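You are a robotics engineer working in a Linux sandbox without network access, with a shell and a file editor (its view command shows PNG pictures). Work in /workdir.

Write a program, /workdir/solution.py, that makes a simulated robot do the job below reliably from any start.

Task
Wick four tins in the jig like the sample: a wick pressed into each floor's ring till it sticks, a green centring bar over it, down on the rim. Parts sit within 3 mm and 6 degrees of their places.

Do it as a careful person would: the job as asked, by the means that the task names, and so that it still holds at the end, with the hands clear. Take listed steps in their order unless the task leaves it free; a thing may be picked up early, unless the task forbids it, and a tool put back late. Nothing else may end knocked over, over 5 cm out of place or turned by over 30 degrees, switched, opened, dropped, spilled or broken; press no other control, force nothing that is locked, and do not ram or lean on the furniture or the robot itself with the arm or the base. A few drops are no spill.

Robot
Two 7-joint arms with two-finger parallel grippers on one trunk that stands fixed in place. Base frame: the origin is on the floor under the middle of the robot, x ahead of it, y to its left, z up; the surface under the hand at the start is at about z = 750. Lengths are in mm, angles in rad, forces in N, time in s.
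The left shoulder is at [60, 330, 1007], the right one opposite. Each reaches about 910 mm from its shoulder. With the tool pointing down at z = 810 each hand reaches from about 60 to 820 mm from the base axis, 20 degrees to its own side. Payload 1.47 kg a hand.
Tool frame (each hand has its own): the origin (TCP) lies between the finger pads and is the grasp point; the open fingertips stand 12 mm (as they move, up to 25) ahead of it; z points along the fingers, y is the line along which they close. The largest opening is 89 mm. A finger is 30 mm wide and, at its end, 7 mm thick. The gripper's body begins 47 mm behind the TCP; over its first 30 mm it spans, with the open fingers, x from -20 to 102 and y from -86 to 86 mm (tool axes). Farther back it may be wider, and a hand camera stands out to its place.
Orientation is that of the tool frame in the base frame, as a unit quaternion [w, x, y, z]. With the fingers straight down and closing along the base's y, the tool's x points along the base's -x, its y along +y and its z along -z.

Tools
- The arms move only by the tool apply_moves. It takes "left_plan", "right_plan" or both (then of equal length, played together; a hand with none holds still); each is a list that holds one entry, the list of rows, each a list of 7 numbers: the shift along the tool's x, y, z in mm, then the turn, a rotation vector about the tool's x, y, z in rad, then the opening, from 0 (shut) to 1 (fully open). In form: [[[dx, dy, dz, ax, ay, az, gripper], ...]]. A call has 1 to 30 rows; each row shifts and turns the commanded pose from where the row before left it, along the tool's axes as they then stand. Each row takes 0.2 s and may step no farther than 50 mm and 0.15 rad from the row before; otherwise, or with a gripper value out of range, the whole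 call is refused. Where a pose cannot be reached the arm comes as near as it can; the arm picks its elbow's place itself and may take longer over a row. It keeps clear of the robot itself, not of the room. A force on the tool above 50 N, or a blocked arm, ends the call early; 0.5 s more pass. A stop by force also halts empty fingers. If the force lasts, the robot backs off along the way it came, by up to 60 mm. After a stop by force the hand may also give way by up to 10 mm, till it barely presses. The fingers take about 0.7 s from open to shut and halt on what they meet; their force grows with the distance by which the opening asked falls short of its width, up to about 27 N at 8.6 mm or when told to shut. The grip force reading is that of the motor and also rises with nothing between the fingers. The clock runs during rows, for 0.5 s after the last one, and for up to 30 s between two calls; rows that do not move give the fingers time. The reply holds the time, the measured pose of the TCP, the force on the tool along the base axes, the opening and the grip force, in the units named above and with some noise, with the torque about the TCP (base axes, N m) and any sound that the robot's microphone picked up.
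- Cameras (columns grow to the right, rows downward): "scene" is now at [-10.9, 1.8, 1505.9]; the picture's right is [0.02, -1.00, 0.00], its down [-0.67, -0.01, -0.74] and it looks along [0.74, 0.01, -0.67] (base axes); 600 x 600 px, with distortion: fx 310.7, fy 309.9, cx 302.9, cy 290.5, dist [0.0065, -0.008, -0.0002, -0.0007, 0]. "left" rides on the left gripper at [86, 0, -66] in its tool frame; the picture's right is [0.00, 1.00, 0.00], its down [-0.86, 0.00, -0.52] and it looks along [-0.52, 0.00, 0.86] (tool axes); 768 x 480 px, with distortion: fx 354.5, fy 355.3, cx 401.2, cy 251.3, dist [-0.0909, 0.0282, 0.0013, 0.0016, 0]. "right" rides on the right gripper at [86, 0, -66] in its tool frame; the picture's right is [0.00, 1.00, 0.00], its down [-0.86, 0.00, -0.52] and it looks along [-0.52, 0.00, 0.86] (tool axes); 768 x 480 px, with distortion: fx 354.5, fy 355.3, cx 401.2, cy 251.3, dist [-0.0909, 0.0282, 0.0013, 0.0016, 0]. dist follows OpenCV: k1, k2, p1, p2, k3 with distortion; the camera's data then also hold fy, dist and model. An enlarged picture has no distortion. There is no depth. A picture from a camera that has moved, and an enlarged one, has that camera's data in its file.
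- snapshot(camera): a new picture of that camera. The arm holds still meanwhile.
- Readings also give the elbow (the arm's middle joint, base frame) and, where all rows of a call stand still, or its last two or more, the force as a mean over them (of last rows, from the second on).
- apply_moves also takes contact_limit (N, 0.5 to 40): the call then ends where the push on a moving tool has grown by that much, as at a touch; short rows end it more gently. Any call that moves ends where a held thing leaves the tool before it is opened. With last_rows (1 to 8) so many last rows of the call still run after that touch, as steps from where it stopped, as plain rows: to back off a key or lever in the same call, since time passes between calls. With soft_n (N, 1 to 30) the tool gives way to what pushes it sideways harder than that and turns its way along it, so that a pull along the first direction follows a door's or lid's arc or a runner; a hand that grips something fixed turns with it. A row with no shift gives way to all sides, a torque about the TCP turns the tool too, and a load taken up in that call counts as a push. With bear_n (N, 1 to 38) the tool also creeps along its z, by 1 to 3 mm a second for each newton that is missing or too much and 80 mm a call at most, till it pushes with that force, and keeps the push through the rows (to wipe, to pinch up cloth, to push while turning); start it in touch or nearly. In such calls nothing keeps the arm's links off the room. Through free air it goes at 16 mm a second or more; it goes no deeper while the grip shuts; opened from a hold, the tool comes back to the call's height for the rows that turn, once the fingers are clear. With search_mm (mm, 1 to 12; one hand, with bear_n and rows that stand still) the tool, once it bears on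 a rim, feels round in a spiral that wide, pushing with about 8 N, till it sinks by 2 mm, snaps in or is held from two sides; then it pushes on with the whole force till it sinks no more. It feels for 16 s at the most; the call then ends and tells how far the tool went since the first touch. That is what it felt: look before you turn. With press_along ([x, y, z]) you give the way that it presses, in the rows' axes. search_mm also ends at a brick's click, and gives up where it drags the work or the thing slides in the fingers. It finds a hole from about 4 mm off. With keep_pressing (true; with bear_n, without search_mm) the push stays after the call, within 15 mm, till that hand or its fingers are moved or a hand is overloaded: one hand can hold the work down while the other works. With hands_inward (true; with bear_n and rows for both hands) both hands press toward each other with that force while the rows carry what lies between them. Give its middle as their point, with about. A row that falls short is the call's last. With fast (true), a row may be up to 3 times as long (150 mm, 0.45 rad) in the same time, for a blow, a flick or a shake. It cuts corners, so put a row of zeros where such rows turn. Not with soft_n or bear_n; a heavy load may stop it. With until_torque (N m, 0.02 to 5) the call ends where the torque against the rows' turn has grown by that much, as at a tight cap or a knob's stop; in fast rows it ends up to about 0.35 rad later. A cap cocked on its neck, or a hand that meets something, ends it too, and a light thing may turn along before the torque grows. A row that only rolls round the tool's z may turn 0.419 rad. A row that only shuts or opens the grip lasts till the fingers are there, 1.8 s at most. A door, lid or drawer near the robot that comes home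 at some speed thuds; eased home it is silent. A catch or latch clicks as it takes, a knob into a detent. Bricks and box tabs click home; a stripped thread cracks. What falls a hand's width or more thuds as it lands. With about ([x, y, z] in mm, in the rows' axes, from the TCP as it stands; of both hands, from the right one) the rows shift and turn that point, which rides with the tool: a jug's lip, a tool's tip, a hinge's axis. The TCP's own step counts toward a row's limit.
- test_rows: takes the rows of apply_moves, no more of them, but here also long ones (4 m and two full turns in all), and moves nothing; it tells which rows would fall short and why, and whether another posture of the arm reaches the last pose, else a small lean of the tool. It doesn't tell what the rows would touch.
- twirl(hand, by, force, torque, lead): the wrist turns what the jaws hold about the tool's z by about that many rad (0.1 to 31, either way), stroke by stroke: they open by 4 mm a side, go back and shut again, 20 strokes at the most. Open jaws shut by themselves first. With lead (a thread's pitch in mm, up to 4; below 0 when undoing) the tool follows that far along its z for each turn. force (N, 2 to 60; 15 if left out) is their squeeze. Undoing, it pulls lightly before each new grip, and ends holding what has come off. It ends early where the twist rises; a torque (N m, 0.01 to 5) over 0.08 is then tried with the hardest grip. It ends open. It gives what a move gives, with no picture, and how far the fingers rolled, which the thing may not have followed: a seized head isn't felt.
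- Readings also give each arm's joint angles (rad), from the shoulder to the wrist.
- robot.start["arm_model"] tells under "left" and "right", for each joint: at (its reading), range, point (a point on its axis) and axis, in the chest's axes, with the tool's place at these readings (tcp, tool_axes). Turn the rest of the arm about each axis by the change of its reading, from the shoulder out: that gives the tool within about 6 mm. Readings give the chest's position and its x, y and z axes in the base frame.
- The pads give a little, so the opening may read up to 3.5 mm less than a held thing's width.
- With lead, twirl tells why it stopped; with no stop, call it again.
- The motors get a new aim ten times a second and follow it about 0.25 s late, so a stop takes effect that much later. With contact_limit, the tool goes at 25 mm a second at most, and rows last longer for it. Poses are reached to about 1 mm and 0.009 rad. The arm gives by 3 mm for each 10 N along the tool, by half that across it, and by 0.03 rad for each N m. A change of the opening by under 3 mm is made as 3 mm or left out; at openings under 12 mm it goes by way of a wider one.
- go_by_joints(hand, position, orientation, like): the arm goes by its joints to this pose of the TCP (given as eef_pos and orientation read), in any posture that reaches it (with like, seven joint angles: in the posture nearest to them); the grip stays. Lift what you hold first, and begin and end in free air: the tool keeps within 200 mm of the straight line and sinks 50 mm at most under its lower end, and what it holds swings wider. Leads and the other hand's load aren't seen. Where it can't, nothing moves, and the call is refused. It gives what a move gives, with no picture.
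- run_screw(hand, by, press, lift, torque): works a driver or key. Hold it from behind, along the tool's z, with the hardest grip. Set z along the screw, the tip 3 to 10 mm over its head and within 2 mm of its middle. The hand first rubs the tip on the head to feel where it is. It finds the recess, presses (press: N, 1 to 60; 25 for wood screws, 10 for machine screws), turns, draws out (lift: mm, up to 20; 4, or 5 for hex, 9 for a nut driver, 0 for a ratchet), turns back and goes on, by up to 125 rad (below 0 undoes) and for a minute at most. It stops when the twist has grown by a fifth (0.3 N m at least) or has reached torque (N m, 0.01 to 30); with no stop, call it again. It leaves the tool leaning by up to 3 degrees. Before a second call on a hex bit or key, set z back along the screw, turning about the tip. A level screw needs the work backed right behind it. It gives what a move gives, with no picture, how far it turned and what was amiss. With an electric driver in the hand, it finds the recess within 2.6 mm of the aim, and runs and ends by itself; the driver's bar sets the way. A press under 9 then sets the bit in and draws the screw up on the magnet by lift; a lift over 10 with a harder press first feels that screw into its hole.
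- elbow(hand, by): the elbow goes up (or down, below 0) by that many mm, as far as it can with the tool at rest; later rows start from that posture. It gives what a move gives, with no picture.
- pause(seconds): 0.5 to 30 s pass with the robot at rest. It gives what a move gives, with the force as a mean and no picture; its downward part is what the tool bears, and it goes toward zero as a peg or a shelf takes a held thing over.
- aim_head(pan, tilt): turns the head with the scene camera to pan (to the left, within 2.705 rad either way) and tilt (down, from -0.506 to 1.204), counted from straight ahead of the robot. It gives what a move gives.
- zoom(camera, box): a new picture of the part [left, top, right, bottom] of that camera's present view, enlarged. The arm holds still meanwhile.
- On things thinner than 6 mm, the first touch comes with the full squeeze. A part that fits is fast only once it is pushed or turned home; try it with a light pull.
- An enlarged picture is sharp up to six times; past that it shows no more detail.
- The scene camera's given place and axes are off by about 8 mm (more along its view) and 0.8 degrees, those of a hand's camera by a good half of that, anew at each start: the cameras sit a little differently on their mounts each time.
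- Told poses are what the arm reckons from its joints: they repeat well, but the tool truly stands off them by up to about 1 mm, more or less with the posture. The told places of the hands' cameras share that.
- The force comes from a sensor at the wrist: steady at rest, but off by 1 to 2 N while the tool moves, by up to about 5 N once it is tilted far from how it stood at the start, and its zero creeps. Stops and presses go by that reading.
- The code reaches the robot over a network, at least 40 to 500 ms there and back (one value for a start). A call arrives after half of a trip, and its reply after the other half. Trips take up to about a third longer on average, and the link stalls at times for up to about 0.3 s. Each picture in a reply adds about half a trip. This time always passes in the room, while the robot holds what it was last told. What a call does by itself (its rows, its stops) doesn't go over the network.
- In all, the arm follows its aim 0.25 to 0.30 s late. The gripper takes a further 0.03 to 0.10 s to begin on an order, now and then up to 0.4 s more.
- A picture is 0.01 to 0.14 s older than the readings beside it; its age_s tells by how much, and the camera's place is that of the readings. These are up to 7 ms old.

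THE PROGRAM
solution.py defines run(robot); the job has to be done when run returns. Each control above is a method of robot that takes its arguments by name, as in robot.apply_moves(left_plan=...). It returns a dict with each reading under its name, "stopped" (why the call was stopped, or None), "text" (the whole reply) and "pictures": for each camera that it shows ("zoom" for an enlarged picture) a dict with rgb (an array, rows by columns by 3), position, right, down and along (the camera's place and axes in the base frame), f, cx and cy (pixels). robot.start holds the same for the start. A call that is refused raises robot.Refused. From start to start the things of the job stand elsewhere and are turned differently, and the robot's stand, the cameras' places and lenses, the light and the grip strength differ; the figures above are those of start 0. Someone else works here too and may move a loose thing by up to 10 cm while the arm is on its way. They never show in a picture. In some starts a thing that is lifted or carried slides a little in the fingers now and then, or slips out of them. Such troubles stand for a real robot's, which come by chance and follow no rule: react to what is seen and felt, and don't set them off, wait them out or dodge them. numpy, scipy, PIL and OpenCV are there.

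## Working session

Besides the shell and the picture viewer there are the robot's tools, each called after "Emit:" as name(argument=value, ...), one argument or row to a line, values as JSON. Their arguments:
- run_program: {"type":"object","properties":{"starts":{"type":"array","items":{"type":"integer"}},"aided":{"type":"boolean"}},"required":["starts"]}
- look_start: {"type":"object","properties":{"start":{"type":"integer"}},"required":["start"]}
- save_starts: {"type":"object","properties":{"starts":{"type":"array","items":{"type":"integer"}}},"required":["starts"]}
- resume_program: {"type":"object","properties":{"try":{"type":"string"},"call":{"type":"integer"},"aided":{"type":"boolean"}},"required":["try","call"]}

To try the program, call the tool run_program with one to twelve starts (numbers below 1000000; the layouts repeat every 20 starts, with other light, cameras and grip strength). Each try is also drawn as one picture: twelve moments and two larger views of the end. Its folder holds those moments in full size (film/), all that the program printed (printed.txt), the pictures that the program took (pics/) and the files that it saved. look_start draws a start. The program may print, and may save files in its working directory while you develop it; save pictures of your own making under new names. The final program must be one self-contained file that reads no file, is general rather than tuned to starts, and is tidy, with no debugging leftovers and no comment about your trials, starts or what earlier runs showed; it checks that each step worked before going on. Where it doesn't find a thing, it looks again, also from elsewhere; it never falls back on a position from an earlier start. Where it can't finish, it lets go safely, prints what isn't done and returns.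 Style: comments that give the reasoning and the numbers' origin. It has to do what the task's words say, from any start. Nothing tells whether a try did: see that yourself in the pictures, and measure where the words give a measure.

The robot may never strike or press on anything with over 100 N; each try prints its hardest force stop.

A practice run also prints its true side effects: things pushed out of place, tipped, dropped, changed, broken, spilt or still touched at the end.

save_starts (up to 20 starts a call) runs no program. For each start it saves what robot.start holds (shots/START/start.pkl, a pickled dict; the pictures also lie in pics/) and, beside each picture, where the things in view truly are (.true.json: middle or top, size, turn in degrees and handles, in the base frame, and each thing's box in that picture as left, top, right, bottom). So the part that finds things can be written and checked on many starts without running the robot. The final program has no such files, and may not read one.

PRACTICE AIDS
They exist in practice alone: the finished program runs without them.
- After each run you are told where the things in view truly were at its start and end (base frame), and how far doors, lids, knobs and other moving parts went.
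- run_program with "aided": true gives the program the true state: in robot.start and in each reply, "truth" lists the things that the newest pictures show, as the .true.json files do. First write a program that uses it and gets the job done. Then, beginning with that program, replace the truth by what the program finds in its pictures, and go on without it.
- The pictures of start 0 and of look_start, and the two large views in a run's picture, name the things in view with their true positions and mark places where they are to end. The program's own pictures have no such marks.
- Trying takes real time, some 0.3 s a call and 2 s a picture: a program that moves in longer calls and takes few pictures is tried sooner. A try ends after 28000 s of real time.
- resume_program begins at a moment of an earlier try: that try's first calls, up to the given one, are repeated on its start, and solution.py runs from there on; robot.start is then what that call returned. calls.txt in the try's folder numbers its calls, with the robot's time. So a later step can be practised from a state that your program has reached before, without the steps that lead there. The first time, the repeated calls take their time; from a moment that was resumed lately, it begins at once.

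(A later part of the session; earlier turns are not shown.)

```bash
cd /workdir; cat src/p5_job.py
```

```text
# ------------------------------------------------------------------------------------- the job

ROUNDS = 24                                 # of looking and working, before giving up
SCAN_HEIGHT = 290.                          # of the camera: a stick is then three pixels wide
# Camera places from the jig's middle. The first set shows twice over where parts are laid out,
# the others also where one may have been pushed or have fallen.
SCAN_SPOTS = [(-30, 380), (-200, 330), (-190, 120), (-10, 110), (-110, 0), (20, -70), (50, -210),
              (-190, -150), (-150, -330), (10, -350)]
MORE_LEFT = [(-70, -150), (70, 20), (-260, 0), (-80, 230), (50, 250), (-120, 480)]
MORE_RIGHT = [(-60, -60), (70, -300), (-240, -280), (-70, -470)]
# The hand's turn, height and lean: the camera has to see the jig from all sides.
CALIBRATION_POSES = [(3.14, 150, .4), (4.2, 130, 0), (3.14, 125, 0), (2.2, 130, 0), (1.4, 180, -.3), (.7, 150, 0)]
SEAT = {TIN: 0., WICK: TIN_FLOOR, BAR: TIN_HEIGHT - BOSS}       # of each foot over the tin's
PRESS = 1.5                                 # N: takes the sticker; from 4 N the stick may slide in the pads
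ROLLS = (0., 0., .003, -.003, 0., .005, -.005, 0.)              # the hand's level is known to 5 mrad
PULL = 2.8                                  # shows clearly, and leaves the tin deep in its pocket

Grasp = namedtuple('Grasp', 'tool jaws width')


def released(width):
    """Only a little wider: farther open, the fingertips could catch inside a rim."""
    return max(width + 8, 16.)


def grasps(part):
    """Sets of equally good grasps with level jaws, each with a penalty for being unusual."""
    kind, pose = part.kind, part.pose
    upright = pose.tilt < .05
    leans = np.arange(0, .56, .05) if upright and kind is not BAR else np.arange(-.6, .56, .1 + .05 * (not upright))

    def grasp(point, yaw, lean, jaws, width):
        R = attitude(yaw, lean)
        return Grasp(Pose(point - PINCH * R[:, 2], R), jaws, width)

    if kind is BAR:
        level = abs(pose.R[2, 0]) < .15
        for quarter, lean, slide, narrow in product(range(0, 4, 1 if level else 2), leans, (0, 9, -9, 22, -22), (0, 1)):
            yaw, penalty = pose.yaw + quarter * np.pi / 2, 30 * abs(lean) + abs(slide) + 8 * narrow
            if quarter % 2 == 0:                # across its middle, the fingertips 2.6 mm over a rim
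                point = part.middle + slide * pose.R[:, 0] + 8 * UP
                yield penalty, [grasp(point, yaw, lean, 28. if narrow else kind.jaws, kind.width)]
            elif abs(slide) < 10 and not narrow:        # by its ends, so that leaning rolls it
                yield penalty + 40, [grasp(part.middle + slide * heading(yaw), yaw, lean, 89., 2 * BAR_HALF)]
        return
    yaws = [np.arange(36) * np.pi / 18] if upright else [[pose.yaw], [pose.yaw + np.pi]]
    for (rank, pinch), lean, some, narrow in product(enumerate(kind.pinches), leans, yaws, (0, 1)):
        jaws = kind.width + 10 if narrow else kind.jaws
        yield (15 * rank + 40 * abs(lean) + 8 * narrow,
               [grasp(pose(pinch * UP), yaw, lean, jaws, kind.width) for yaw in some])


class Pocket:
    def __init__(self, centre):
        self.centre, self.floor, self.parts = centre, None, {}
        # Its wick: pressed home, seen to hold a pull, and pressed once more under its bar.
        self.pressed = self.proven = self.secured = False

    def place_of(self, kind):
        """Wick and bar go by the tin, which has a millimetre of play in the pocket."""
        base = self.parts[TIN].pose if TIN in self.parts and kind is not TIN else self.floor
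        return Pose(base.p + SEAT[kind] * UP, self.floor.R)

    def seats(self, part, slack=1.):
        """Whether the part sits in its place here, upright to within the task's 6 degrees."""
        offset = part.pose.p - self.place_of(part.kind).p
        return np.hypot(*offset[:2]) < slack * part.kind.play and abs(offset[2]) < 3 and part.pose.tilt < .1

    def done(self, kind):
        return kind in self.parts and {TIN: True, WICK: self.pressed, BAR: self.secured}[kind]

    def ready_for(self, kind):
        return kind is TIN or self.done(TIN if kind is WICK else WICK)


class Job:
    def __init__(self, robot):
        self.left, self.right = Arm(robot, 'left'), Arm(robot, 'right')
        self.arm = self.right               # the one that is out over the table
        self.table, self.jig = TABLE, None
        # The pockets farthest from the wicks and bars come first, so nothing is carried over them.
        self.pockets = [Pocket(c) for c in sorted(pocket_centres(), key=lambda c: (-c[1], -c[0]))]
        self.loose, self.fixtures, self.first_places = [], [], []
        self.held = self.hold = None        # the part in the fingers, and its pose in the tool frame

    # ---- getting about

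    def blocks(self, *but):
        parts = self.loose + [part for pocket in self.pockets for part in pocket.parts.values()]
        return self.fixtures + [block_round(part) for part in parts if part not in but]

    def route(self, goal):
        """Empty, the hand goes above everything; loaded, by the lowest way, lest a part fall far."""
        arm = self.arm
        points = hand_points(max(arm.opening, 89 * arm.grip))
        if self.held:
            points = np.concatenate([points, self.hold(hull_points(self.held.kind))])
            step, bulges, floor, blocks = 20., (0, 50, -50, 110, -110), SPARE, self.blocks(self.held)
        else:
            step, bulges, floor, blocks = 40., (0,), TALLEST, []
        routes = []
        for bulge in bulges:
            poses = arm.path(goal, step, bulge)
            z = np.array([pose.p[2] + lift_needed(pose(points), blocks, self.table + floor) for pose in poses])
            z = np.maximum(ndimage.maximum_filter1d(z, 3), min(arm.aim.p[2], goal.p[2]))    # corners get cut
            z[[0, -1]] = np.maximum(z[[0, -1]], [arm.aim.p[2], goal.p[2]])
            rows = np.arange(len(z))
            z = np.max(z - 25 * np.abs(rows - rows[:, None]), 1)    # no steeper than 25 mm a row
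            poses = [Pose(at(pose.p, height), pose.R) for pose, height in zip(poses, z)]
            beyond = sum(not arm.reaches(pose) for pose in poses)
            routes.append((np.sum(z - z.min() + 30) + 1000 * beyond, poses))
        return min(routes, key=lambda route: route[0])[1]

    def travel(self, goal):
        arm, poses = self.arm, self.route(goal)
        if poses[0].p[2] > arm.aim.p[2] + 1:
            arm.rise(poses[0].p[2] - arm.aim.p[2])
        if arm.can_follow(poses[1:]):
            arm.play(arm.steps(poses[1], 49.) + poses[2:])
        else:
            arm.change_posture(poses[-1], self.table + 230)
        if arm.aim.p[2] > goal.p[2] + 1:
            arm.line(goal, 25.)

    def use(self, arm):
        """The other arm goes out to its own side, away from the work."""
        if arm is not self.arm:
            self.travel(self.arm.posed(np.array([230., 560. * self.arm.sign, 1080.]), .7))
            self.arm = arm

    def hover(self, tool):
        return Pose(at(tool.p, max(self.table + 130, tool.p[2] + 50)), tool.R)

    # ---- choosing how to hold a part

    def stance(self, arm, part, grasp, blocks):
        """What it costs to have the hand there, for tight room and an awkward turn, and the grasp,
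        raised as far as it takes to keep the fingertips off what the part lies on."""
        tool, jaws, width = grasp
        if not (arm.reaches(tool) and arm.reaches(self.hover(tool))):
            return np.inf, None
        tips = tool(np.concatenate(finger_boxes(width) + finger_boxes(jaws)))
        sink = max(part.points[:, 2].min() + .8 - tips[:, 2].min(), 0)
        tool = tool.moved(sink * UP)
        points = tool(np.concatenate([hand_points(jaws), hand_points(width)]))
        gap = clearance(points, [block for block in blocks if beside(tool.p[None], block)[0] < 300])
        if sink > 12 or gap < .5 or points[:, 2].min() < self.table + .5:
            return np.inf, None
        return max(10 - gap, 0) + 2 * abs(arm.turn_of(tool) - part.kind.turn), Grasp(tool, jaws, width)

    def stance_at(self, arm, part, hold, width, goal):
        """The easiest stance for setting the part down at the goal, leaning the hand to right it."""
        up = hold.R[:, 2]
        if part.kind is BAR and width < BAR_HALF:       # held across, it can only be levelled
            up = np.cross(hold.R[:, 0], Y) * np.sign(-hold.R[0, 0])
        lean = np.clip(np.arctan2(-up[0], -up[2]), -.95, .56)
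        hosts = [host for pocket in self.pockets if apart(pocket.floor.p, goal.p) < 5 for host in pocket.parts.values()]
        blocks, options = self.blocks(part, *hosts), [(np.inf, None)]
        turns = 4 if hosts and part.kind is BAR else 24         # bars go square to the jig
        for yaw in goal.yaw + np.arange(turns) * 2 * np.pi / turns:
            tool = Pose(goal.p, attitude(yaw, lean))
            there = Part(part.kind, tool * hold)
            tilt = there.pose.tilt              # within 0.42 of a face, a part falls back onto it
            if (tilt > .1 and hosts) or abs(wrap(tilt, np.pi / 2) if part.kind is BAR else tilt) > .42:
                break
            shift = goal.p - at(there.middle, there.points[:, 2].min())
            there.pose = there.pose.moved(shift)
            cost, grasp = self.stance(arm, there, Grasp(tool.moved(shift), released(width), width), blocks)
            options.append((cost + 100 * tilt, grasp and grasp.tool))
        return min(options, key=lambda option: option[0])

    def choose_grasp(self, arm, part, goals):
        """The best grasp from which the part can be set down at one of the goals, and that goal."""
        blocks, best = self.blocks(part, *self.tins_round(part)), (np.inf, None, None)
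        for penalty, options in sorted(grasps(part), key=lambda option: option[0]):
            if penalty > best[0]:
                break
            cost, grasp = min((self.stance(arm, part, grasp, blocks) for grasp in options), key=lambda o: o[0])
            for goal in goals if cost + penalty < best[0] else []:
                more = self.stance_at(arm, part, grasp.tool.inverse() * part.pose, grasp.width, goal)[0]
                if more < np.inf:
                    best = min(best, (cost + penalty + more, grasp, goal), key=lambda option: option[0])
                    break
        return best[1:]

    def tins_round(self, part):
        """The tin in whose middle a wick stands, if any: the fingers have room in its mouth."""
        return [pocket.parts[TIN] for pocket in self.pockets
                if part.kind is WICK and TIN in pocket.parts and pocket.seats(part, 2.)]

    def free_spots(self, part):
        """Bare table for a part: between the places where parts first stood, clear of all else."""
        places = [first.pose.p for first in self.first_places]
        plate = [Block(first.pose, np.full(2, 30.), 30., self.table + PLATE_TOP)
                 for first in self.first_places if first.kind is WICK]
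        spots = np.array([at(a + s * (b - a), self.table) for a, b in combinations(places, 2)
                          for s in np.linspace(0, 1, 6)]).reshape(-1, 3)
        room = np.min([beside(spots, block) for block in self.blocks(part) + plate], 0)
        beyond = np.maximum(np.linalg.norm((spots - self.left.shoulder)[:, :2], axis=1) - 620, 0)
        cost = np.linalg.norm(spots - part.pose.p, axis=1) + 5 * np.maximum(70 - room, 0) + 10 * beyond
        chosen = []
        for k in np.argsort(cost):
            if room[k] > 42 and all(apart(spots[k], other.p) > 30 for other in chosen):
                chosen.append(Pose(spots[k]))
        return chosen[:6]

    # ---- looking

    def scan(self, arm, spots, height=SCAN_HEIGHT):
        self.use(arm)
        arm.grip, views = 0., []
        for spot in spots:
            self.travel(arm.viewpoint(at(spot, self.table + height)))
            views.append(arm.look())
        return views

    def circle_jig(self, arm, jig):
        self.use(arm)
        arm.grip, views = 0., []
        for turn, height, lean in CALIBRATION_POSES:
            self.travel(arm.nearest(at(jig.p, TABLE + height), turn, lean))
            views.append(arm.look())
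        return views

    def find_and_calibrate(self):
        for x in (480, 580, 400):
            views = self.scan(self.left, [(x, y) for y in (400, 140, -120)], 430)
            for jig in find_jig(Plan(views, (250, -400), (900, 650)), TABLE):
                jig, fix, support = calibrate(self.circle_jig(self.left, jig), jig, 10.)
                if support > .5:
                    self.left.fix, self.table = fix, jig.p[2] - JIG_TOP
                    self.right.fix = calibrate(self.circle_jig(self.right, jig), jig, .3)[1]
                    self.place_jig(jig)
                    return
        raise Mishap('the jig was not found')

    def place_jig(self, jig):
        self.jig = jig
        for pocket in self.pockets:
            pocket.floor = jig * Pose(pocket.centre - (JIG_TOP - POCKET_FLOOR) * UP)
        self.fixtures = [Block(jig, np.full(2, JIG_HALF), 8., jig.p[2]),
                         Block(Pose(jig.p + SAMPLE_PLACE), SAMPLE_HALF, 8., self.table + TALLEST)]

    def follow_jig(self, views, tins, guess):
        """The jig slides at 2 to 3 N, so it creeps as tins go in. Tells whether it was seen."""
        for view in views:
            view.rims = [tin.pose(TIN_HEIGHT * UP) for tin in tins]
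        jig, support = fit_flat(views, jig_outline, guess, (4., 2., 1.))
        if support > .45:
            self.place_jig(jig)
        return support > .45

    def take_stock(self):
        """Finds everything anew, and sorts the parts into those in their places and the rest."""
        views = self.scan(self.left, self.jig.p[:2] + SCAN_SPOTS)
        stock = Stock(views, self.jig)
        if not self.follow_jig(views, stock.of(TIN), self.jig):
            if not any(self.follow_jig(views, stock.of(TIN), jig) for jig in find_jig(stock.plan, self.table)):
                raise Mishap('the jig is not where it was')
            stock = Stock(views, self.jig)
        if not stock.complete():
            views += self.scan(self.left, self.jig.p[:2] + MORE_LEFT)
            views += self.scan(self.right, self.jig.p[:2] + MORE_RIGHT)
            stock = Stock(views, self.jig)
        self.loose = list(stock.parts)
        for pocket in self.pockets:
            pocket.parts = {}
            for part in stock.parts:            # tins, then wicks, then bars; from afar with more slack
                if pocket.ready_for(part.kind) and pocket.seats(part, 2.):
                    self.enter(part, pocket)
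            pocket.pressed &= WICK in pocket.parts
        self.first_places = self.first_places or [Part(part.kind, part.pose) for part in self.loose]

    def enter(self, part, pocket):
        self.loose = [other for other in self.loose if other is not part]
        pocket.parts[part.kind] = part
< truncated lines 277-282 >
....look(part.points)], outline, part.pose, (reach, 2.5, 1.5, 1.))
        if support < .3:
            raise Mishap(f'the {part.kind.name} is not {where}')
        part.pose = pose

    def check_hold(self):
        """Sees how the part lies in the fingers now. The pads have some play to the side, and it
        may have slid down. A swivel looks much like a slide, so it has to fit clearly better."""
        arm, kind, hold = self.arm, self.held.kind, self.hold
        view, down = arm.look(arm.pose(hold(hull_points(kind)))), -UP @ arm.pose.R

        def attempt(slide, swivel, spread):
            def shifted(x):
                return hold.moved(x[0] * Y + (x[1] + slide) * down, (x[2] + swivel) * Y, PINCH * UP)
            x, support = fit([view], OUTLINES[kind], lambda x: arm.pose * shifted(x), [1.5, 3, spread], (4., 2., 1.))
            x[1] *= x[1] + slide > 1.5          # less than that is noise
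            return support - .15 * (spread > .01), shifted(x)

        options = [attempt(0, 0, 1e-4)]
        if options[0][0] < .7:
            options += [attempt(slide, *swivel) for slide in range(0, 21, 5)
                        for swivel in ((0, 1e-4), (.1, .04), (-.1, .04))]
        support, self.hold = max(options, key=lambda option: option[0])
        if support < .3:
            raise Mishap(f'the {kind.name} is not seen in the fingers')

    # ---- taking and putting

    def approach(self, part, grasp):
        """Comes down round the part with open fingers, gently, in case something has been moved."""
        arm, relative = self.arm, part.pose.inverse() * grasp.tool

        def fresh(where, reach):
            yaw = part.pose.yaw
            self.measure(part, where, reach)
            if part.kind is not BAR and part.pose.tilt < .05:   # a round thing's turn means nothing
                part.pose = part.pose.moved(0, (yaw - part.pose.yaw) * UP)
            return part.pose * relative

        arm.grip = grasp.jaws / 89
        self.travel(self.hover(grasp.tool))
        tool = fresh('where it was', 7.)
        arm.line(Pose(at(tool.p, arm.aim.p[2] - 15), tool.R))
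        if arm.line(tool, 20., contact_limit=5):
            raise Mishap(f'the hand met something on its way to the {part.kind.name}')
        if not self.tins_round(part):
            tool = fresh('between the fingers', 4.)
        if apart(tool.p, arm.pose.p) > 1.5:
            arm.settle(tool)

    def close_on(self, part, width):
        """Shuts the fingers, and notes the part's pose in the tool frame: they centre and square it."""
        arm = self.arm
        arm.jaws(0.)
        if abs(arm.opening - width) > min(4, width / 2):
            raise Mishap(f'the fingers missed the {part.kind.name}')
        hold = arm.pose.inverse() * part.pose
        axis, flank = hold.R[:, 2], hold.R[:, np.argmax(np.abs(hold.R[1]))]
        across = flank * np.sign(flank[1]) if part.kind is BAR else unit(Y - axis[1] * axis)
        hold = hold.moved(0, rotvec(swing_onto(across, Y)), PINCH * UP)
        self.hold = hold.moved(-Part(part.kind, hold).middle[1] * Y)

    def pick(self, part, grasp):
        self.approach(part, grasp)
        self.close_on(part, grasp.width)
        self.held = part

    def hand_for(self, foot, roll=0.):
        """The hand's pose at which the held part stands upright at `foot`, with no needless turn."""
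        now = self.arm.pose * self.hold
        upright = rot(roll * at(self.arm.pose.R[:, 0], 0)) @ swing_onto(now.R[:, 2], UP) @ now.R
        return Pose(foot, upright) * self.hold.inverse()

    def carry(self, goal, above):
        tool = self.stance_at(self.arm, self.held, self.hold, self.arm.opening, goal)[1]
        if tool is None:
            raise Mishap(f'there is no room for the hand with the {self.held.kind.name}')
        self.travel(tool.moved(above * UP))
        return tool

    def find_rim(self, tin):
        """Sees where the tin is from the hand's present posture, past the part that it holds."""
        view = self.arm.look(tin.points)
        view.hide((self.arm.pose * self.hold)(hull_points(self.held.kind)))
        pose, support = fit_flat([view], tin_outline, tin.pose, (3., 1.5, .8))
        if support > .3:
            tin.pose = pose

    def bring(self, pocket, above):
        kind = self.held.kind
        self.carry(pocket.place_of(kind), above)
        self.check_hold()
        if kind is BAR:
            self.find_rim(pocket.parts[TIN])
        self.arm.settle(self.hand_for(pocket.place_of(kind).p + above * UP))

    def lower(self, height, step, limit=3.):
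        """Takes the held part's foot straight down to this height, or till it meets something.
        Gives how far it stayed above."""
        arm = self.arm
        arm.line(arm.aim.moved((height - (arm.aim * self.hold).p[2]) * UP), step, contact_limit=limit)
        return (arm.pose * self.hold).p[2] - height

    def let_go(self, part, level):
        """Opens, and notes that the part will stand at this level."""
        now = self.arm.pose * self.hold
        part.pose, self.held = Pose(at(now.p, level), rot(now.yaw * UP)), None
        self.arm.jaws(released(self.arm.opening) / 89)

    def seat(self, part, pocket):
        """Rises, and sees that the part has stayed in its place."""
        self.arm.line(self.hover(self.arm.aim), 20.)
        self.measure(part, 'in its place')
        if part.kind is TIN:
            tins = [other.parts[TIN] for other in self.pockets if TIN in other.parts]
            self.follow_jig([self.arm.look()], tins + [part], self.jig)
        if not pocket.seats(part):
            raise Mishap(f'the {part.kind.name} is off its place')
        self.enter(part, pocket)

    def put_down(self, spot):
        """Feels for the table, as the part may have slid in the fingers."""
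        self.arm.line(self.carry(spot, SPARE).moved(-15 * UP), 1.5, contact_limit=3.)
        self.let_go(self.held, self.table)
        self.arm.line(self.hover(self.arm.aim), 20.)

    def shift(self, part):
        """Stands a part on a free spot, with whichever arm can. Tells whether one could."""
        for arm in (self.left, self.right):
            grasp, spot = self.choose_grasp(arm, part, self.free_spots(part))
            if grasp:
                self.use(arm)
                self.pick(part, grasp)
                self.put_down(spot)
                return True
        return False

    def tidy(self):
        """Stands one of the parts that lie askew or on the jig on the table, from the top down.
        Tells whether it did."""
        strays = [part for part in self.loose if part.pose.tilt > .05 or part.pose.p[2] > self.table + PLATE_TOP + 2]
        return any(self.shift(part) for part in sorted(strays, key=lambda part: (BAR, TIN, WICK).index(part.kind)))

    def standing(self, kind):
        return [part for part in self.loose if part.kind is kind and part.pose.tilt < .05]

    def fetch(self, kind, pocket):
        """Takes a loose part of the kind with the left hand, the handiest first."""
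        for part in sorted(self.standing(kind), key=lambda part: 2 * apart(part.pose.p, self.jig.p)
                           + apart(part.pose.p, self.left.shoulder)):
            grasp = self.choose_grasp(self.left, part, [pocket.place_of(kind)])[0]
            if (not grasp or grasp.width > 70) and self.shift(part):    # by its ends, a bar can't be seated
                grasp = self.choose_grasp(self.left, part, [pocket.place_of(kind)])[0]
            if grasp:
                self.use(self.left)
                self.pick(part, grasp)
                return part
        raise Mishap(f'neither hand gets at a {kind.name}')

    # ---- the three steps

    def set_tin(self, pocket):
        tin, floor = self.fetch(TIN, pocket), pocket.floor.p[2]
        self.bring(pocket, JIG_TOP - POCKET_FLOOR + SPARE)
        if self.lower(floor - .5, 1.5, 8.) > JIG_TOP - POCKET_FLOOR - CHAMFER:
            raise Mishap('the tin does not go into its pocket')
        self.let_go(tin, floor)
        self.seat(tin, pocket)

    def press_home(self, wick, pocket):
        floor = pocket.place_of(WICK).p[2]
        self.arm.press(PRESS)
        if abs((self.arm.pose * self.hold).p[2] - floor) > 3:
            raise Mishap('the wick does not bear on the floor of its tin')
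        self.let_go(wick, floor)

    def press_into_ring(self, wick, pocket, roll=0.):
        """The ring leaves the tab 0.9 mm of play, and the sticker has to land flat."""
        self.measure(pocket.parts[TIN], 'in its pocket')
        place = pocket.place_of(WICK).p
        if self.lower(place[2] + 4, 2.5) > 2.5:
            raise Mishap('the wick meets something in its tin')
        self.arm.settle(self.hand_for(place + 2 * UP, roll), level=True)
        self.press_home(wick, pocket)

    def rim_height(self, tin):
        """Over where it belongs; the rim's size in the picture tells."""
        x, support = fit([self.arm.look(tin.points)], tin_outline, tin.pose.moved, [2, 2, 4], (4., 2., 1.))
        if support < .3:
            raise Mishap('the tin is not seen round its wick')
        return x[2]

    def lifts_tin(self, tin):
        """A light pull on the wick: one that sticks takes its tin along."""
        arm = self.arm
        start, before = arm.pose.p, self.rim_height(tin)
        arm.line(Pose(start + PULL * UP, arm.aim.R))
        return self.rim_height(tin) - before > max(arm.pose.p[2] - start[2], 2.) / 2

    def find_tab(self):
        """Sees where the tab of the wick in the fingers truly is."""
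        now = self.arm.pose * self.hold
        pose, support = fit_flat([self.arm.look(now(hull_points(WICK)))], wick_outline, now, (2.5, 1.5, .8))
        if support > .4:
            self.hold = self.arm.pose.inverse() * pose

    def reach_for_wick(self, pocket):
        wick = pocket.parts[WICK]
        grasp = self.choose_grasp(self.left, wick, [pocket.place_of(WICK)])[0]
        if not grasp:
            raise Mishap('there is no room for the hand at a wick')
        self.use(self.left)
        self.approach(wick, grasp)
        return wick

    def set_wick(self, pocket):
        """Press, let go, try with a pull. As a pull can loosen the sticker, a press always comes last."""
        if WICK in pocket.parts:
            wick = self.reach_for_wick(pocket)
        else:
            wick = self.fetch(WICK, pocket)
            self.bring(pocket, TIN_HEIGHT - TIN_FLOOR + SPARE)
            self.press_into_ring(wick, pocket)
        for roll in ROLLS:
            self.close_on(wick, WICK.width)
            pocket.proven = self.lifts_tin(pocket.parts[TIN])
            if pocket.proven:
                self.press_home(wick, pocket)
                break
            self.arm.rise(10, 4.)
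            self.find_tab()
            self.press_into_ring(wick, pocket, roll)
        self.measure(pocket.parts[TIN], 'in its pocket')
        self.seat(wick, pocket)
        pocket.pressed = True

    def lay_bar(self, pocket):
        """The hole leaves the stick 1.5 mm of play, so the bar has to come down well centred."""
        bar, tin, seat = self.fetch(BAR, pocket), pocket.parts[TIN], pocket.place_of(BAR).p[2]
        pocket.secured = False
        self.bring(pocket, WICK_LENGTH + TIN_FLOOR - SEAT[BAR] + SPARE)
        if self.lower(seat + 25, 2.5) > 3 or self.lower(seat + 9, 4.) > 3:
            raise Mishap('the bar does not go over its wick')
        self.find_rim(tin)
        for along in (0., 1., -1., 2., -2.):    # the boss has a millimetre of play inside the rim
            self.arm.settle(self.hand_for(at(tin.pose.p, seat + 9) + along * self.arm.pose.R[:, 0]))
            if self.lower(seat - 1, 1.) < 3.5:
                break
        else:
            raise Mishap('the bar does not go down on the rim')
        self.let_go(bar, seat)
        self.seat(bar, pocket)

    def set_bar(self, pocket):
        """A bar that brushes the stick can peel the sticker, so the wick then gets one more press."""
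        if BAR not in pocket.parts:
            self.lay_bar(pocket)
        wick = self.reach_for_wick(pocket)
        self.close_on(wick, WICK.width)
        self.press_home(wick, pocket)
        self.seat(wick, pocket)
        pocket.secured = True

    # ---- the whole

    def steps_left(self):
        return [(kind, pocket) for kind in (TIN, WICK, BAR) for pocket in self.pockets if not pocket.done(kind)]

    def can_do(self, kind, pocket):
        in_the_way = any(np.min(np.linalg.norm((part.points - pocket.floor.p)[:, :2], axis=1)) < MOUTH
                         for part in self.loose)
        return pocket.ready_for(kind) and not in_the_way and (kind in pocket.parts or self.standing(kind))

    def free_hand(self):
        """After a mishap: puts down what is still held, else just opens, and rises."""
        arm, part = self.arm, self.held
        for pocket in self.pockets:             # what was carried may have struck a wick
            if part and apart(arm.pose.p, pocket.floor.p) < 80:
                pocket.pressed, pocket.secured = pocket.pressed and BAR in pocket.parts, False
        with suppress(Mishap, StopIteration):
            if part and arm.opening > part.kind.width / 2:
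                part.pose = arm.pose * self.hold
                self.put_down(next(spot for spot in self.free_spots(part)
                                   if self.stance_at(arm, part, self.hold, arm.opening, spot)[1]))
        self.held = None
        with suppress(Mishap):
            if arm.grip == 0 and arm.opening > 1:
                arm.jaws(released(arm.opening) / 89)
        with suppress(Mishap):
            arm.rise(max(self.table + 130 - arm.aim.p[2], 0), 20.)

    def work(self):
        """Each round begins with a fresh look, so the last one checks the finished job."""
        steps, idle = {TIN: self.set_tin, WICK: self.set_wick, BAR: self.set_bar}, 0
        for _ in range(ROUNDS):
            try:
                if not self.jig:
                    self.find_and_calibrate()
                self.take_stock()
                if not self.steps_left() or idle == 2:
                    return
                if self.tidy():
                    continue
                idle += 1
                for kind, pocket in self.steps_left():
                    if self.can_do(kind, pocket):
                        idle = 0
                        steps[kind](pocket)
            except Mishap as mishap:
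                print(f'Looking again, since {mishap}.')
                self.free_hand()

    def report(self):
        left = [f'{kind.name} {self.pockets.index(pocket) + 1}' for kind, pocket in self.steps_left()]
        print('Not done: ' + ', '.join(left) if left else 'All four tins are wicked.')
        for number, pocket in enumerate(self.pockets, 1):
            if pocket.pressed and not pocket.proven:
                print(f'Wick {number} is pressed in, but has not held a pull.')


def run(robot):
    job = Job(robot)
    job.work()
    job.report()
```

```bash
cd /workdir; sed -n 270,286p src/p5_job.py; cat dev/debug.py dev/x6.py dev/t14.py
```

```text
                    self.enter(part, pocket)
            pocket.pressed &= WICK in pocket.parts
        self.first_places = self.first_places or [Part(part.kind, part.pose) for part in self.loose]

    def enter(self, part, pocket):
        self.loose = [other for other in self.loose if other is not part]
        pocket.parts[part.kind] = part

    def measure(self, part, where, reach=4.):
        """Looks closely at a part where it is thought to be, and corrects its place. In a tin, a
        wick's tab is hidden and its tip is easily taken for the rim, so only its sides count."""
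        outline = shaft_outline if self.tins_round(part) else OUTLINES[part.kind]
        pose, support = fit_flat([self.arm.look(part.points)], outline, part.pose, (reach, 2.5, 1.5, 1.))
        if support < .3:
            raise Mishap(f'the {part.kind.name} is not {where}')
        part.pose = pose


# ===== dev layer =====
import json as _json, time as _time, traceback as _tb
_log = open('log.txt', 'w'); _meta = open('meta.jsonl', 'w')
np.set_printoptions(precision=1, suppress=True, linewidth=250)
STATE = dict(t=0, truth=[], tag='', job=None, seen={})
NAMES = {'tin': 'candle tin', 'wick': 'tabbed wick', 'bar': 'centring bar'}
def LOG(*a): _log.write(' '.join(map(str, a)) + '\n'); _log.flush()
def true_near(kind, p):
    l = [t for t in STATE['truth'] if t['name'] == NAMES[kind.name]]
    return min(l, key=lambda t: np.linalg.norm(np.array(t['centre']) - p)) if l else None
def versus(kind, pose):
    c = pose(UP * {'tin': 21, 'wick': 38, 'bar': 8}[kind.name]); t = true_near(kind, c)
    return f"[{kind.name} {pose.p} tilt {np.degrees(pose.tilt):.1f}" + (f" err {c - t['centre']} truetilt {t['tilt']}]" if t else "]")
class Spy:
    def __init__(s, r): s.r = r; s.start = r.start; s.Refused = r.Refused; s.n = 0
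    def __getattr__(s, name):
        def call(**k):
            rep = getattr(s.r, name)(**k); s.n += 1
            STATE['t'] = rep.get('t', STATE['t']); STATE['truth'] = rep.get('truth') or STATE['truth']; STATE['n'] = s.n
            if name == 'apply_moves':
                side = 'left' if 'left_plan' in k else 'right'
                LOG(f"    #{s.n} {side[0]} t={rep['t']} n={len(k[side+'_plan'][0])} at={rep[side+'_eef_pos']} F={rep[side+'_force']} op={rep[side+'_opening']} J={np.round(rep[side+'_joint angles'],1)}",
                    {a: b for a, b in k.items() if a in ('bear_n', 'contact_limit')} or '', (rep['stopped'] or '')[:90], *[l[:200] for l in rep['text'].split('\n') if 'reach' in l or 'sound' in l or 'hear' in l])
            return rep
        return call
_look = Arm.look
def look(self, points=None):
    v = _look(self, points); q = Rotation.from_matrix(self.pose.R).as_quat()
    job = STATE['job']
    _meta.write(_json.dumps(dict(tag=STATE['tag'], n=STATE['n'], t=STATE['t'], side=self.side, p=self.pose.p.tolist(), q=[q[3], *q[:3]], opening=self.opening, fix=self.fix.tolist(),
                                 jig=job.jig and [*job.jig.p, job.jig.yaw], hold=job.hold and [*job.hold.p, *rotvec(job.hold.R)], truth=STATE['truth'])) + '\n'); _meta.flush()
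    LOG(f"    #{STATE['n']} PIC {STATE['tag']}")
    return v
Arm.look = look
_fit = fit
def fit(*a, **k):
    r = _fit(*a, **k); STATE['fit'] = f"x={np.array2string(r[0], precision=2)} sup={r[1]:.2f}"; return r
def _wrap(name, after=None):
    f = getattr(Job, name)
    def g(self, *a, **k):
        STATE['job'] = self; old = STATE['tag']; STATE['tag'] = name + ''.join(' ' + x.kind.name for x in a if isinstance(x, Part)) + ''.join(' ' + x for x in a if isinstance(x, str))
        tag = STATE['tag']; t0 = _time.process_time()
        try: r = f(self, *a, **k)
        except Mishap as m:
            LOG(f"!! {tag}: {m}", STATE.get('fit')); raise
        finally: STATE['tag'] = old
        LOG(f"{tag} ({_time.process_time() - t0:.1f}s):", after(self, r, *a) if after else '')
        return r
    setattr(Job, name, g)
def _held(j): return versus((j.held.kind if j.held else WICK), j.arm.pose * j.hold)
def _g(arm, t): return f"{arm.side} {t.p} turn {arm.turn_of(t):.2f} lean {yaw_and_lean(t.R)[1]:.2f}"
_wrap('find_and_calibrate', lambda j, r: f"{j.jig.p} yaw {j.jig.yaw:.3f} fix {j.left.fix[:3]} {j.left.fix[3:]*1e3} right {j.right.fix[:3]} {j.right.fix[3:]*1e3} {STATE['fit'][-8:]}")
_wrap('take_stock', lambda j, r: '\n  loose ' + '\n        '.join(versus(p.kind, p.pose) + f' {p.score:.2f}' for p in j.loose) + '\n  seated ' + '\n         '.join(' '.join(versus(p.kind, p.pose) + f' {p.score:.2f}' for p in k.parts.values()) for k in j.pockets))
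_wrap('follow_jig', lambda j, r, *a: f"{r} {j.jig.p} yaw {j.jig.yaw:.3f} {STATE['fit']}")
_wrap('measure', lambda j, r, p, *a: versus(p.kind, p.pose) + ' ' + STATE['fit'])
_wrap('check_hold', lambda j, r: _held(j) + ' ' + STATE['fit'])
_wrap('choose_grasp', lambda j, r, arm, p, g: r[0] and f"{_g(arm, r[0].tool)} jaws {r[0].jaws} goal {r[1].p}")
_wrap('rim_height', lambda j, r, t: f"{STATE['fit']} {versus(TIN, t.pose.moved(r * UP))}")
_wrap('find_rim', lambda j, r, t: versus(TIN, t.pose) + ' ' + STATE['fit'])
_wrap('find_tab', lambda j, r: _held(j) + ' ' + STATE['fit'])
_wrap('lower', lambda j, r, f, *a: f"over {r:.1f} {_held(j)} {STATE['fit']}")
def _note(t): STATE['presses'] = STATE.get('presses', '') + t; return t
def _pressed(j, r, wick, pocket, roll=0):
    _note(' ' + str(j.pockets.index(pocket) + 1))
    now = j.arm.pose * j.hold
    return f"roll {roll} over {now.p - pocket.place_of(WICK).p} tilt {(j.arm.pose.R.T @ at(now.R[:, 2], 0))[:2] * 1e3} " + versus(WICK, now)
_wrap('press_into_ring', _pressed)
_wrap('lifts_tin', lambda j, r, t: _note('+' if r else '-'))
for _n in ('set_tin', 'set_wick', 'set_bar', 'lay_bar', 'shift', 'free_hand', 'put_down', 'scan'): _wrap(_n)
_cp = Arm.change_posture
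def change_posture(self, *a):
    LOG('change_posture', self.side); _note(' cp'); return _cp(self, *a)
Arm.change_posture = change_posture

def rock_test(job, pocket):
    """Lifts the tin with its bar on and tilts it both ways: a loose wick rocks by 4 degrees. Needs the aid."""
    arm, tin, bar = job.left, pocket.parts[TIN], pocket.parts[BAR]
    STATE['tag'] = 'pm'
    options = [Pose(tin.pose(28 * UP) - PINCH * attitude(y, l)[:, 2], attitude(y, l)) for y in (bar.pose.yaw, bar.pose.yaw + np.pi) for l in (0, .1, -.1, .2, -.2, .3, -.3)]
    tool = min(options, key=lambda t: abs(arm.turn_of(t) - 1.9) + 9 * (not arm.reaches(t.moved(50 * UP))) + 5 * abs(yaw_and_lean(t.R)[1]))
    arm.grip = .76; job.travel(job.hover(tool)); arm.line(tool, 20.); arm.settle(tool); job.close_on(tin, 58.)
    arm.rise(100, 15.); up = arm.aim
    up = up.moved(-heading(arm.azimuth(up.p)) * max(apart(up.p, arm.shoulder) - 450, 0)); arm.line(up, 15.)
    total = []
    for way in (1, -1):
        d = []
        for a in (.5, .57, .64):
            goal = up.moved(0, way * a * up.R[:, 1]); arm.play([arm.aim.moved(0, rotvec(goal.R @ arm.aim.R.T) * k / 12) for k in range(1, 13)] if a == .5 else [goal])
            arm.look()
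            t, w = true_near(TIN, arm.pose.p), true_near(WICK, arm.pose.p); d.append(w['tilt'] - t['tilt'])
        total.append(np.mean(d)); arm.play([arm.aim.moved(0, rotvec(up.R @ arm.aim.R.T) * k / 12) for k in range(1, 13)])
    arm.line(job.hand_for(pocket.floor.p + 100 * UP), 15.); arm.line(job.hand_for(pocket.floor.p + 16 * UP), 15.); arm.settle(job.hand_for(pocket.floor.p + 16 * UP))
    job.lower(pocket.floor.p[2] - .5, 2.5, 8.); job.let_go(tin, pocket.floor.p[2]); arm.line(job.hover(arm.aim), 20.)
    for k in (WICK, BAR): pocket.parts[k].pose = Pose(at(tin.pose.p, pocket.parts[k].pose.p[2]), pocket.parts[k].pose.R)
    return f"{'S' if sum(total) < 2 else 'x'}({total[0]:.1f},{total[1]:.1f})"

def post_mortem(job):
    res = ''
    job.use(job.left)
    for pocket in job.pockets:
        try: res += ' ' + (rock_test(job, pocket) if BAR in pocket.parts else '?')
        except Mishap as m: res += ' !'; LOG('PM', m); job.free_hand()
    return res

def run(robot):
    job = Job(Spy(robot)); STATE['job'] = job
    try:
        job.work(); job.report()
        print('presses', STATE.get('presses'), 't', STATE['t'], 'cpu', round(_time.process_time()))
        LOG('END', [versus(p.kind, p.pose) for k in job.pockets for p in k.parts.values()])
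        if POST: print('bonds', post_mortem(job))
    except Exception:
        print(_tb.format_exc()[-900:]); LOG(_tb.format_exc())

# ---- experiment: which step loosens a wick? Each T is a tilt test.
def tilt_test(job, pocket):
    tin, arm = pocket.parts[TIN], job.left
    wick = pocket.parts.pop(WICK)
    job.pick(tin, job.choose_grasp(arm, tin, [pocket.floor])[0])
    arm.rise(80, 25.); up = arm.aim
    way = max((1, -1), key=lambda s: arm.can_follow([up.moved(0, s * a * up.R[:, 1]) for a in np.linspace(.12, .6, 5)]) + .1 * s)
    arm.play([up.moved(0, way * a * up.R[:, 1]) for a in np.linspace(.12, .6, 5)])
    arm.look(); t, w = true_near(TIN, arm.pose.p), true_near(WICK, arm.pose.p)
    arm.line(up); arm.settle(job.hand_for(pocket.floor.p + 16 * UP)); job.lower(pocket.floor.p[2] - .5, 2.5, 8.); job.let_go(tin, pocket.floor.p[2]); job.seat(tin, pocket)
    wick.pose = pocket.place_of(WICK)
    pocket.parts[WICK] = wick
    LOG('TILT', t, w)
    return abs(t['tilt'] - w['tilt']) < 3

def regrip(job, pocket):
    wick = pocket.parts[WICK]
    if apart(job.left.pose.p, wick.pose.p) > 15 or job.left.pose.p[2] > wick.pose.p[2] + 70:
        job.approach(wick, job.choose_grasp(job.left, wick, [pocket.place_of(WICK)])[0])
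    job.close_on(wick, WICK.width)
    return wick

def bar_off(job, pocket):
    arm, bar = job.left, pocket.parts.pop(BAR); job.loose.append(bar)
    tool = Pose(at(bar.pose.p, pocket.place_of(BAR).p[2] + 34), attitude(yaw_and_lean(arm.aim.R)[0]))
    arm.grip = .35; arm.line(job.hover(tool)); arm.line(tool, 20.); arm.settle(tool); job.close_on(bar, 18.); job.held = bar; arm.rise(55, 3.)
    job.put_down(job.free_spots(bar)[0])

def step(job, pocket, c):
    arm = job.left
    if c in 'PN':
        wick = job.fetch(WICK, pocket); job.bring(pocket, TIN_HEIGHT - TIN_FLOOR + SPARE)
        if c == 'P': job.press_into_ring(wick, pocket)
        else:
            job.measure(pocket.parts[TIN], 'in its pocket'); arm.settle(job.hand_for(pocket.place_of(WICK).p + 1.3 * UP), level=True); job.let_go(wick, pocket.place_of(WICK).p[2])
        job.enter(wick, pocket); return ''
    if c == 'T':
        arm.line(job.hover(arm.aim), 20.)
        return 'S' if tilt_test(job, pocket) else 'x'
    if c == 'K':
        arm.line(job.hover(arm.aim), 20.); return rock_test(job, pocket)
    if c == 'b':
        arm.line(job.hover(arm.aim), 20.); job.lay_bar(pocket); return ''
    if c == 's':
        job.measure(pocket.parts[TIN], 'x') if 0 else 0; job.set_bar(pocket); return ''
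    if c == 'B':
        arm.line(job.hover(arm.aim), 20.); job.measure(pocket.parts[TIN], 'in its pocket'); job.measure(pocket.parts[WICK], 'there')
        job.lay_bar(pocket); bar_off(job, pocket); return ''
    wick, note = regrip(job, pocket), ''
    start = arm.pose.p
    if c in 'UL': note = '+' if job.lifts_tin(pocket.parts[TIN]) else '-'
    if c == 'L': arm.line(Pose(at(arm.aim.p, start[2] + .4), arm.aim.R))
    if c in 'UR': arm.press(PRESS)
    note += f'({arm.force[0]:.1f},{arm.force[1]:.1f},{arm.force[2]:.1f})' * (c in 'UR')
    job.let_go(wick, pocket.place_of(WICK).p[2])
    return note

def retry(job, f):
    try: return f()
    except Mishap: job.free_hand(); job.take_stock(); return f()

def run(robot):
    job = Job(Spy(robot)); STATE['job'] = job
    try:
        job.find_and_calibrate(); job.take_stock()
        for pocket in job.pockets: retry(job, lambda: job.set_tin(pocket))
    except Exception:
        print(_tb.format_exc()[-500:]); return
    for pocket, plan in zip(job.pockets, PLANS):
        notes = ''
        try:
            for c in plan:
                LOG('STEP', c); notes += ' ' + c
                notes += retry(job, lambda: step(job, pocket, c)) if c in 'PN' else step(job, pocket, c)
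                if notes[-1] == 'x': break
        except Exception as e:
            notes += ' !' + str(e)[:60]; LOG(_tb.format_exc()); job.free_hand()
        print(notes)
import re,sys,numpy as np
np.set_printoptions(precision=1,suppress=True)
for run in sys.argv[2:]:
    L=open(f'/workdir/runs/{run}/log.txt').read().split('STEP ')[1:]
    print(run); print(open(f'/workdir/runs/{run}/printed.txt').read(),end='')
    for blk in L:
        if blk[0] not in sys.argv[1]: continue
        rows=[(np.array(eval(m[1])),np.array(eval(m[2])),float(m[3]),'bear' in m[0]) for m in re.finditer(r'at=(\[.*?\]) F=(\[.*?\]) op=([\d.]+).*',blk)]
        ks=[i for i,r in enumerate(rows) if r[3]]; k=ks[0]
        print(' ',blk[0],'idle',rows[k-1][1],' '.join(f"{rows[i][1]-rows[k-1][1]}@{rows[i][0][2]-rows[k-1][0][2]:.1f}" for i in ks+[ks[-1]+1]))
```

View /workdir/start0/pics/000_scene.png

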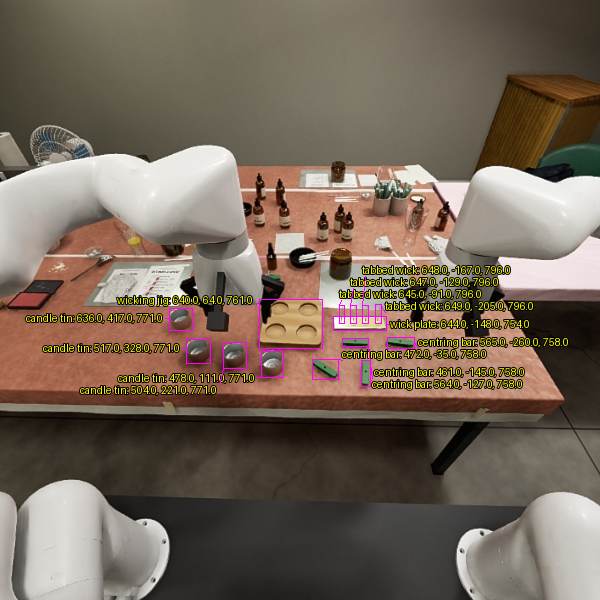

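```bash
cd /workdir; ls runs | tail -20; python dev/t14.py sPU $(ls runs | grep -E '^04[45]')
```

```text
036_start19
037_start19
037_start4
037_start59
038_start4
039_start0
039_start13
039_start3
039_start6
040_start4
041_start4
042_start0
042_start15
043_start14
043_start8
044_start14
044_start8
045_start1
045_start3
045_start7
044_start14
 N b Kx(2.3,2.0) s !the fingers missed the wick
 P U+(0.1,0.1,2.9) b KS(0.0,0.0) s !the fingers missed the wick
 N b !the hand met something on its way to the bar
 P U+(-0.1,-0.2,1.0) b KS(0.0,0.0) s !the fingers missed the wickTraceback (most recent call last):
  File "/workdir/dev/t14.py", line 9, in <module>
    ks=[i for i,r in enumerate(rows) if r[3]]; k=ks[0]
                                                 ~~^^^
IndexError: list index out of range
```

```bash
cd /workdir; sed -i 's/; k=ks\[0\]/\n        if not ks: continue\n        k=ks[0]/' dev/t14.py; python dev/t14.py sPU $(ls runs | grep -E '^04[45]')
```

```text
044_start14
 N b Kx(2.3,2.0) s !the fingers missed the wick
 P U+(0.1,0.1,2.9) b KS(0.0,0.0) s !the fingers missed the wick
 N b !the hand met something on its way to the bar
 P U+(-0.1,-0.2,1.0) b KS(0.0,0.0) s !the fingers missed the wick
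  P idle [ 0.5 -0.4  0.1] [0.  0.1 0.3]@-1.8 [-0.5  0.5  2.6]@-1.8 [0.  0.1 0.1]@-3.0
  U idle [ 0.5 -0.2  0.1] [-0.4  0.3  2.8]@-3.3 [0.  0.  0.2]@-4.3
  P idle [ 0.  -0.1  0.8] [-0.2 -0.4  0.2]@-1.8 [-0.2  0.   0.4]@-2.3 [-0.1  0.   0.3]@-2.3 [-0.1  0.   0.4]@-2.3 [-0.2 -0.1  0.4]@-2.3 [-0.3 -0.2  0.4]@-2.3
  U idle [ 0.1 -0.3  0.7] [-0.2  0.1  0. ]@-2.0 [-0.3  0.2  0.3]@-2.2 [-0.3  0.2  0.3]@-2.2 [-0.1  0.1  0.2]@-2.2 [-0.2  0.1  0.3]@-2.2 [-0.2  0.1  0.1]@-2.2
044_start8
 N b Kx(2.0,2.3) s !the fingers missed the wick
 P U+(1.2,0.8,2.0) b KS(0.0,0.0) s !the fingers missed the wick
 N b Kx(2.0,2.3) s !the fingers missed the wick
 P U+(-0.6,1.1,2.1) b KS(0.0,-0.3) s !the fingers missed the wick
  P idle [ 0.   0.3 -1. ] [-0.3  0.1  2.9]@-2.2 [ 0.4 -0.4  0.3]@-2.5
  U idle [ 0.3 -0.2 -1.3] [0.9 1.  3.3]@-3.5 [0.1 0.5 0.5]@-4.3
  P idle [-0.1  0.1 -0.9] [ 0.2 -0.3  0.9]@-2.1 [ 0.3 -0.5  0.4]@-2.1
  U idle [-0.3 -0.7 -1. ] [-0.3  1.8  3.1]@-2.7 [0.1 0.5 0.6]@-4.0
045_start1
 N b s KS(0.0,-0.3)
 P U+(0.7,-0.2,2.6) b KS(0.0,-0.3) s KS(0.0,0.0)
 P U+(0.3,-0.6,2.1) b s KS(-0.3,0.0)
 P U+(0.0,0.1,2.6) b KS(0.0,0.0) s KS(0.0,0.0)
  s idle [ 0.4 -0.4  0. ] [0.1 0.2 0.4]@-0.2 [-0.1  0.2  2.7]@-0.2 [-0.1  0.3  0.2]@-1.2
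  P idle [ 0.7 -0.2  0.3] [-0.5  0.4  2.5]@-1.9 [-0.2  0.1 -0.2]@-2.8
  U idle [ 0.4 -0.1  0. ] [ 0.3 -0.1  2.6]@-3.3 [0.3 0.2 0.1]@-4.4
  s idle [ 0.4 -0.4  0.2] [0.  0.  0.3]@0.0 [-0.4  0.2  2.5]@0.0 [-0.1  0.2  0.3]@-1.2
  P idle [ 0.2 -0.5  0.1] [0.2 0.  2.2]@-2.0 [-0.2 -0.2  0. ]@-4.2
  U idle [ 0.5 -0.5  0.2] [-0.2 -0.1  1.9]@-2.4 [-0.3  0.2  0. ]@-3.9
  s idle [ 0.3 -0.7  0.1] [0.2 0.  0.4]@-0.3 [0.1 0.2 0.1]@-0.4 [0.1 0.2 0.1]@-0.4 [ 0.   0.4 -0.1]@-0.5 [-0.4  0.3  2.5]@-0.4 [-0.1  0.1 -0.2]@-1.1
  P idle [ 0.4 -0.1 -0.1] [0.  0.2 3. ]@-3.1 [ 0.3 -0.1  0.2]@-4.2
  U idle [ 0.4 -0.4 -0.1] [-0.4  0.5  2.7]@-3.2 [ 0.1 -0.1  0. ]@-4.4
  s idle [ 0.7 -0.6  0.2] [ 0.1 -0.1  0.6]@-0.2 [-0.1  0.2  0.2]@-0.2 [-0.5  0.4  2.4]@-0.2 [-0.1  0.3 -0.1]@-1.1
045_start3
 N b s Kx(1.3,3.0)
 P U+(-0.4,-0.1,2.5) b KS(0.0,0.0) s Kx(1.0,3.0)
 P U+(-0.1,-0.1,2.5) b s KS(0.0,0.3)
 P U-(0.1,-0.4,1.5) b Kx(2.3,2.3) s KS(-0.3,0.0)
  s idle [ 0.1 -0.3  0. ] [ 0.5 -0.7  0.3]@-0.3 [-0.4  0.1  2.6]@-0.1 [-0.2  0.1  0. ]@-1.5
  P idle [ 0.3 -0.1  0.2] [ 0.  -0.1  0.8]@-3.0 [ 0.  -0.1  0. ]@-4.1
  U idle [ 0.4 -0.2  0.1] [-0.8  0.1  2.4]@-2.1 [-0.3  0.  -0.1]@-3.1
  s idle [ 0.6 -0.4  0.1] [-0.6  0.2  0.1]@-0.1 [-0.7  0.2  1.6]@-0.4 [-0.4  0.1 -0.1]@-1.4
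  P idle [ 0.3 -0.5  0.3] [-0.3  0.4  2.4]@-2.6 [-0.1  0.2 -0.3]@-3.8
  U idle [ 0.2 -0.3  0.1] [-0.3  0.2  2.4]@-3.0 [ 0.1 -0.1  0.1]@-4.3
  s idle [ 0.2 -0.2  0.2] [0.  0.  0.3]@-0.1 [ 0.1 -0.2  0.4]@-0.1 [0.1 0.1 0.4]@-0.1 [ 0.  -0.1  0.3]@-0.1 [0.  0.1 0.3]@-0.1 [ 0.   0.  -0.1]@-0.2
  P idle [ 0.  -0.3  0. ] [0.2 0.  0. ]@-0.6 [ 0.1 -0.1  0.1]@-0.8 [ 0.4 -0.2  0.3]@-1.0 [ 0.  -0.2  0.8]@-1.5 [0.3 0.1 0.1]@-2.8
  U idle [ 0.3 -0.2  0.2] [-0.2 -0.2  1.3]@-4.4 [0.4 0.  0. ]@-5.3
  s idle [ 0.3 -0.2  0.1] [ 0.7 -0.1  2.2]@-0.1 [0.3 0.1 0.1]@-1.2
045_start7
 N b s KS(0.0,0.0)
 P U+(-0.3,0.1,2.9) b KS(0.3,-0.3) s !the wick is off its place
 P U+(0.7,0.4,2.4) b s KS(0.0,0.0)
 P U+(-0.9,0.2,2.8) b Kx(2.0,2.7) s Kx(0.3,2.3)
  s idle [-0.1 -0.1  0.7] [-0.2 -0.1  0.2]@-0.1 [-0.4  0.1  2.4]@-0.2 [ 0.  -0.3  0. ]@-1.2
  P idle [ 0.  -0.3  0.7] [-0.1  0.2  1.5]@-2.6 [-0.2  0.1  0. ]@-2.7
  U idle [0.  0.1 0.2] [-0.3  0.   2.7]@-3.1 [-0.2 -0.4  0.3]@-4.4
  s idle [ 0.9 -0.7  0.3] [-0.5  0.5  0.6]@-0.2 [-0.6  0.5  0.3]@-0.2 [-0.3  0.7  2.5]@-0.2 [-0.7  0.8  0. ]@-1.4
  P idle [0.3 0.1 0.1] [ 0.4 -0.3  0.5]@-1.3 [0.3 0.2 2.7]@-2.0 [0.2 0.  0. ]@-3.1
  U idle [ 0.6 -0.3 -0.3] [0.1 0.7 2.7]@-3.0 [-0.5  0.3  0.3]@-4.3
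  s idle [ 1.  -0.3  0.6] [0.  0.4 0.2]@-0.1 [-0.3  0.4  0.1]@-0.1 [-0.4  0.5 -0.2]@-0.1 [-0.8  0.5  2.2]@-0.1 [-0.1  0.6 -0.2]@-1.1
  P idle [ 0.2 -0.3  0.1] [0.3 0.1 2.4]@-2.3 [ 0.3  0.4 -0.1]@-3.3
  U idle [ 0.6 -0.1 -0.1] [-1.5  0.3  2.9]@-3.0 [-0.6  0.1  0.3]@-4.2
  s idle [0.8 0.  0.8] [-0.1  0.4  0.7]@-0.5 [-0.1  0.1  1.8]@-0.9 [-0.2 -0.3 -0.3]@-1.2
```

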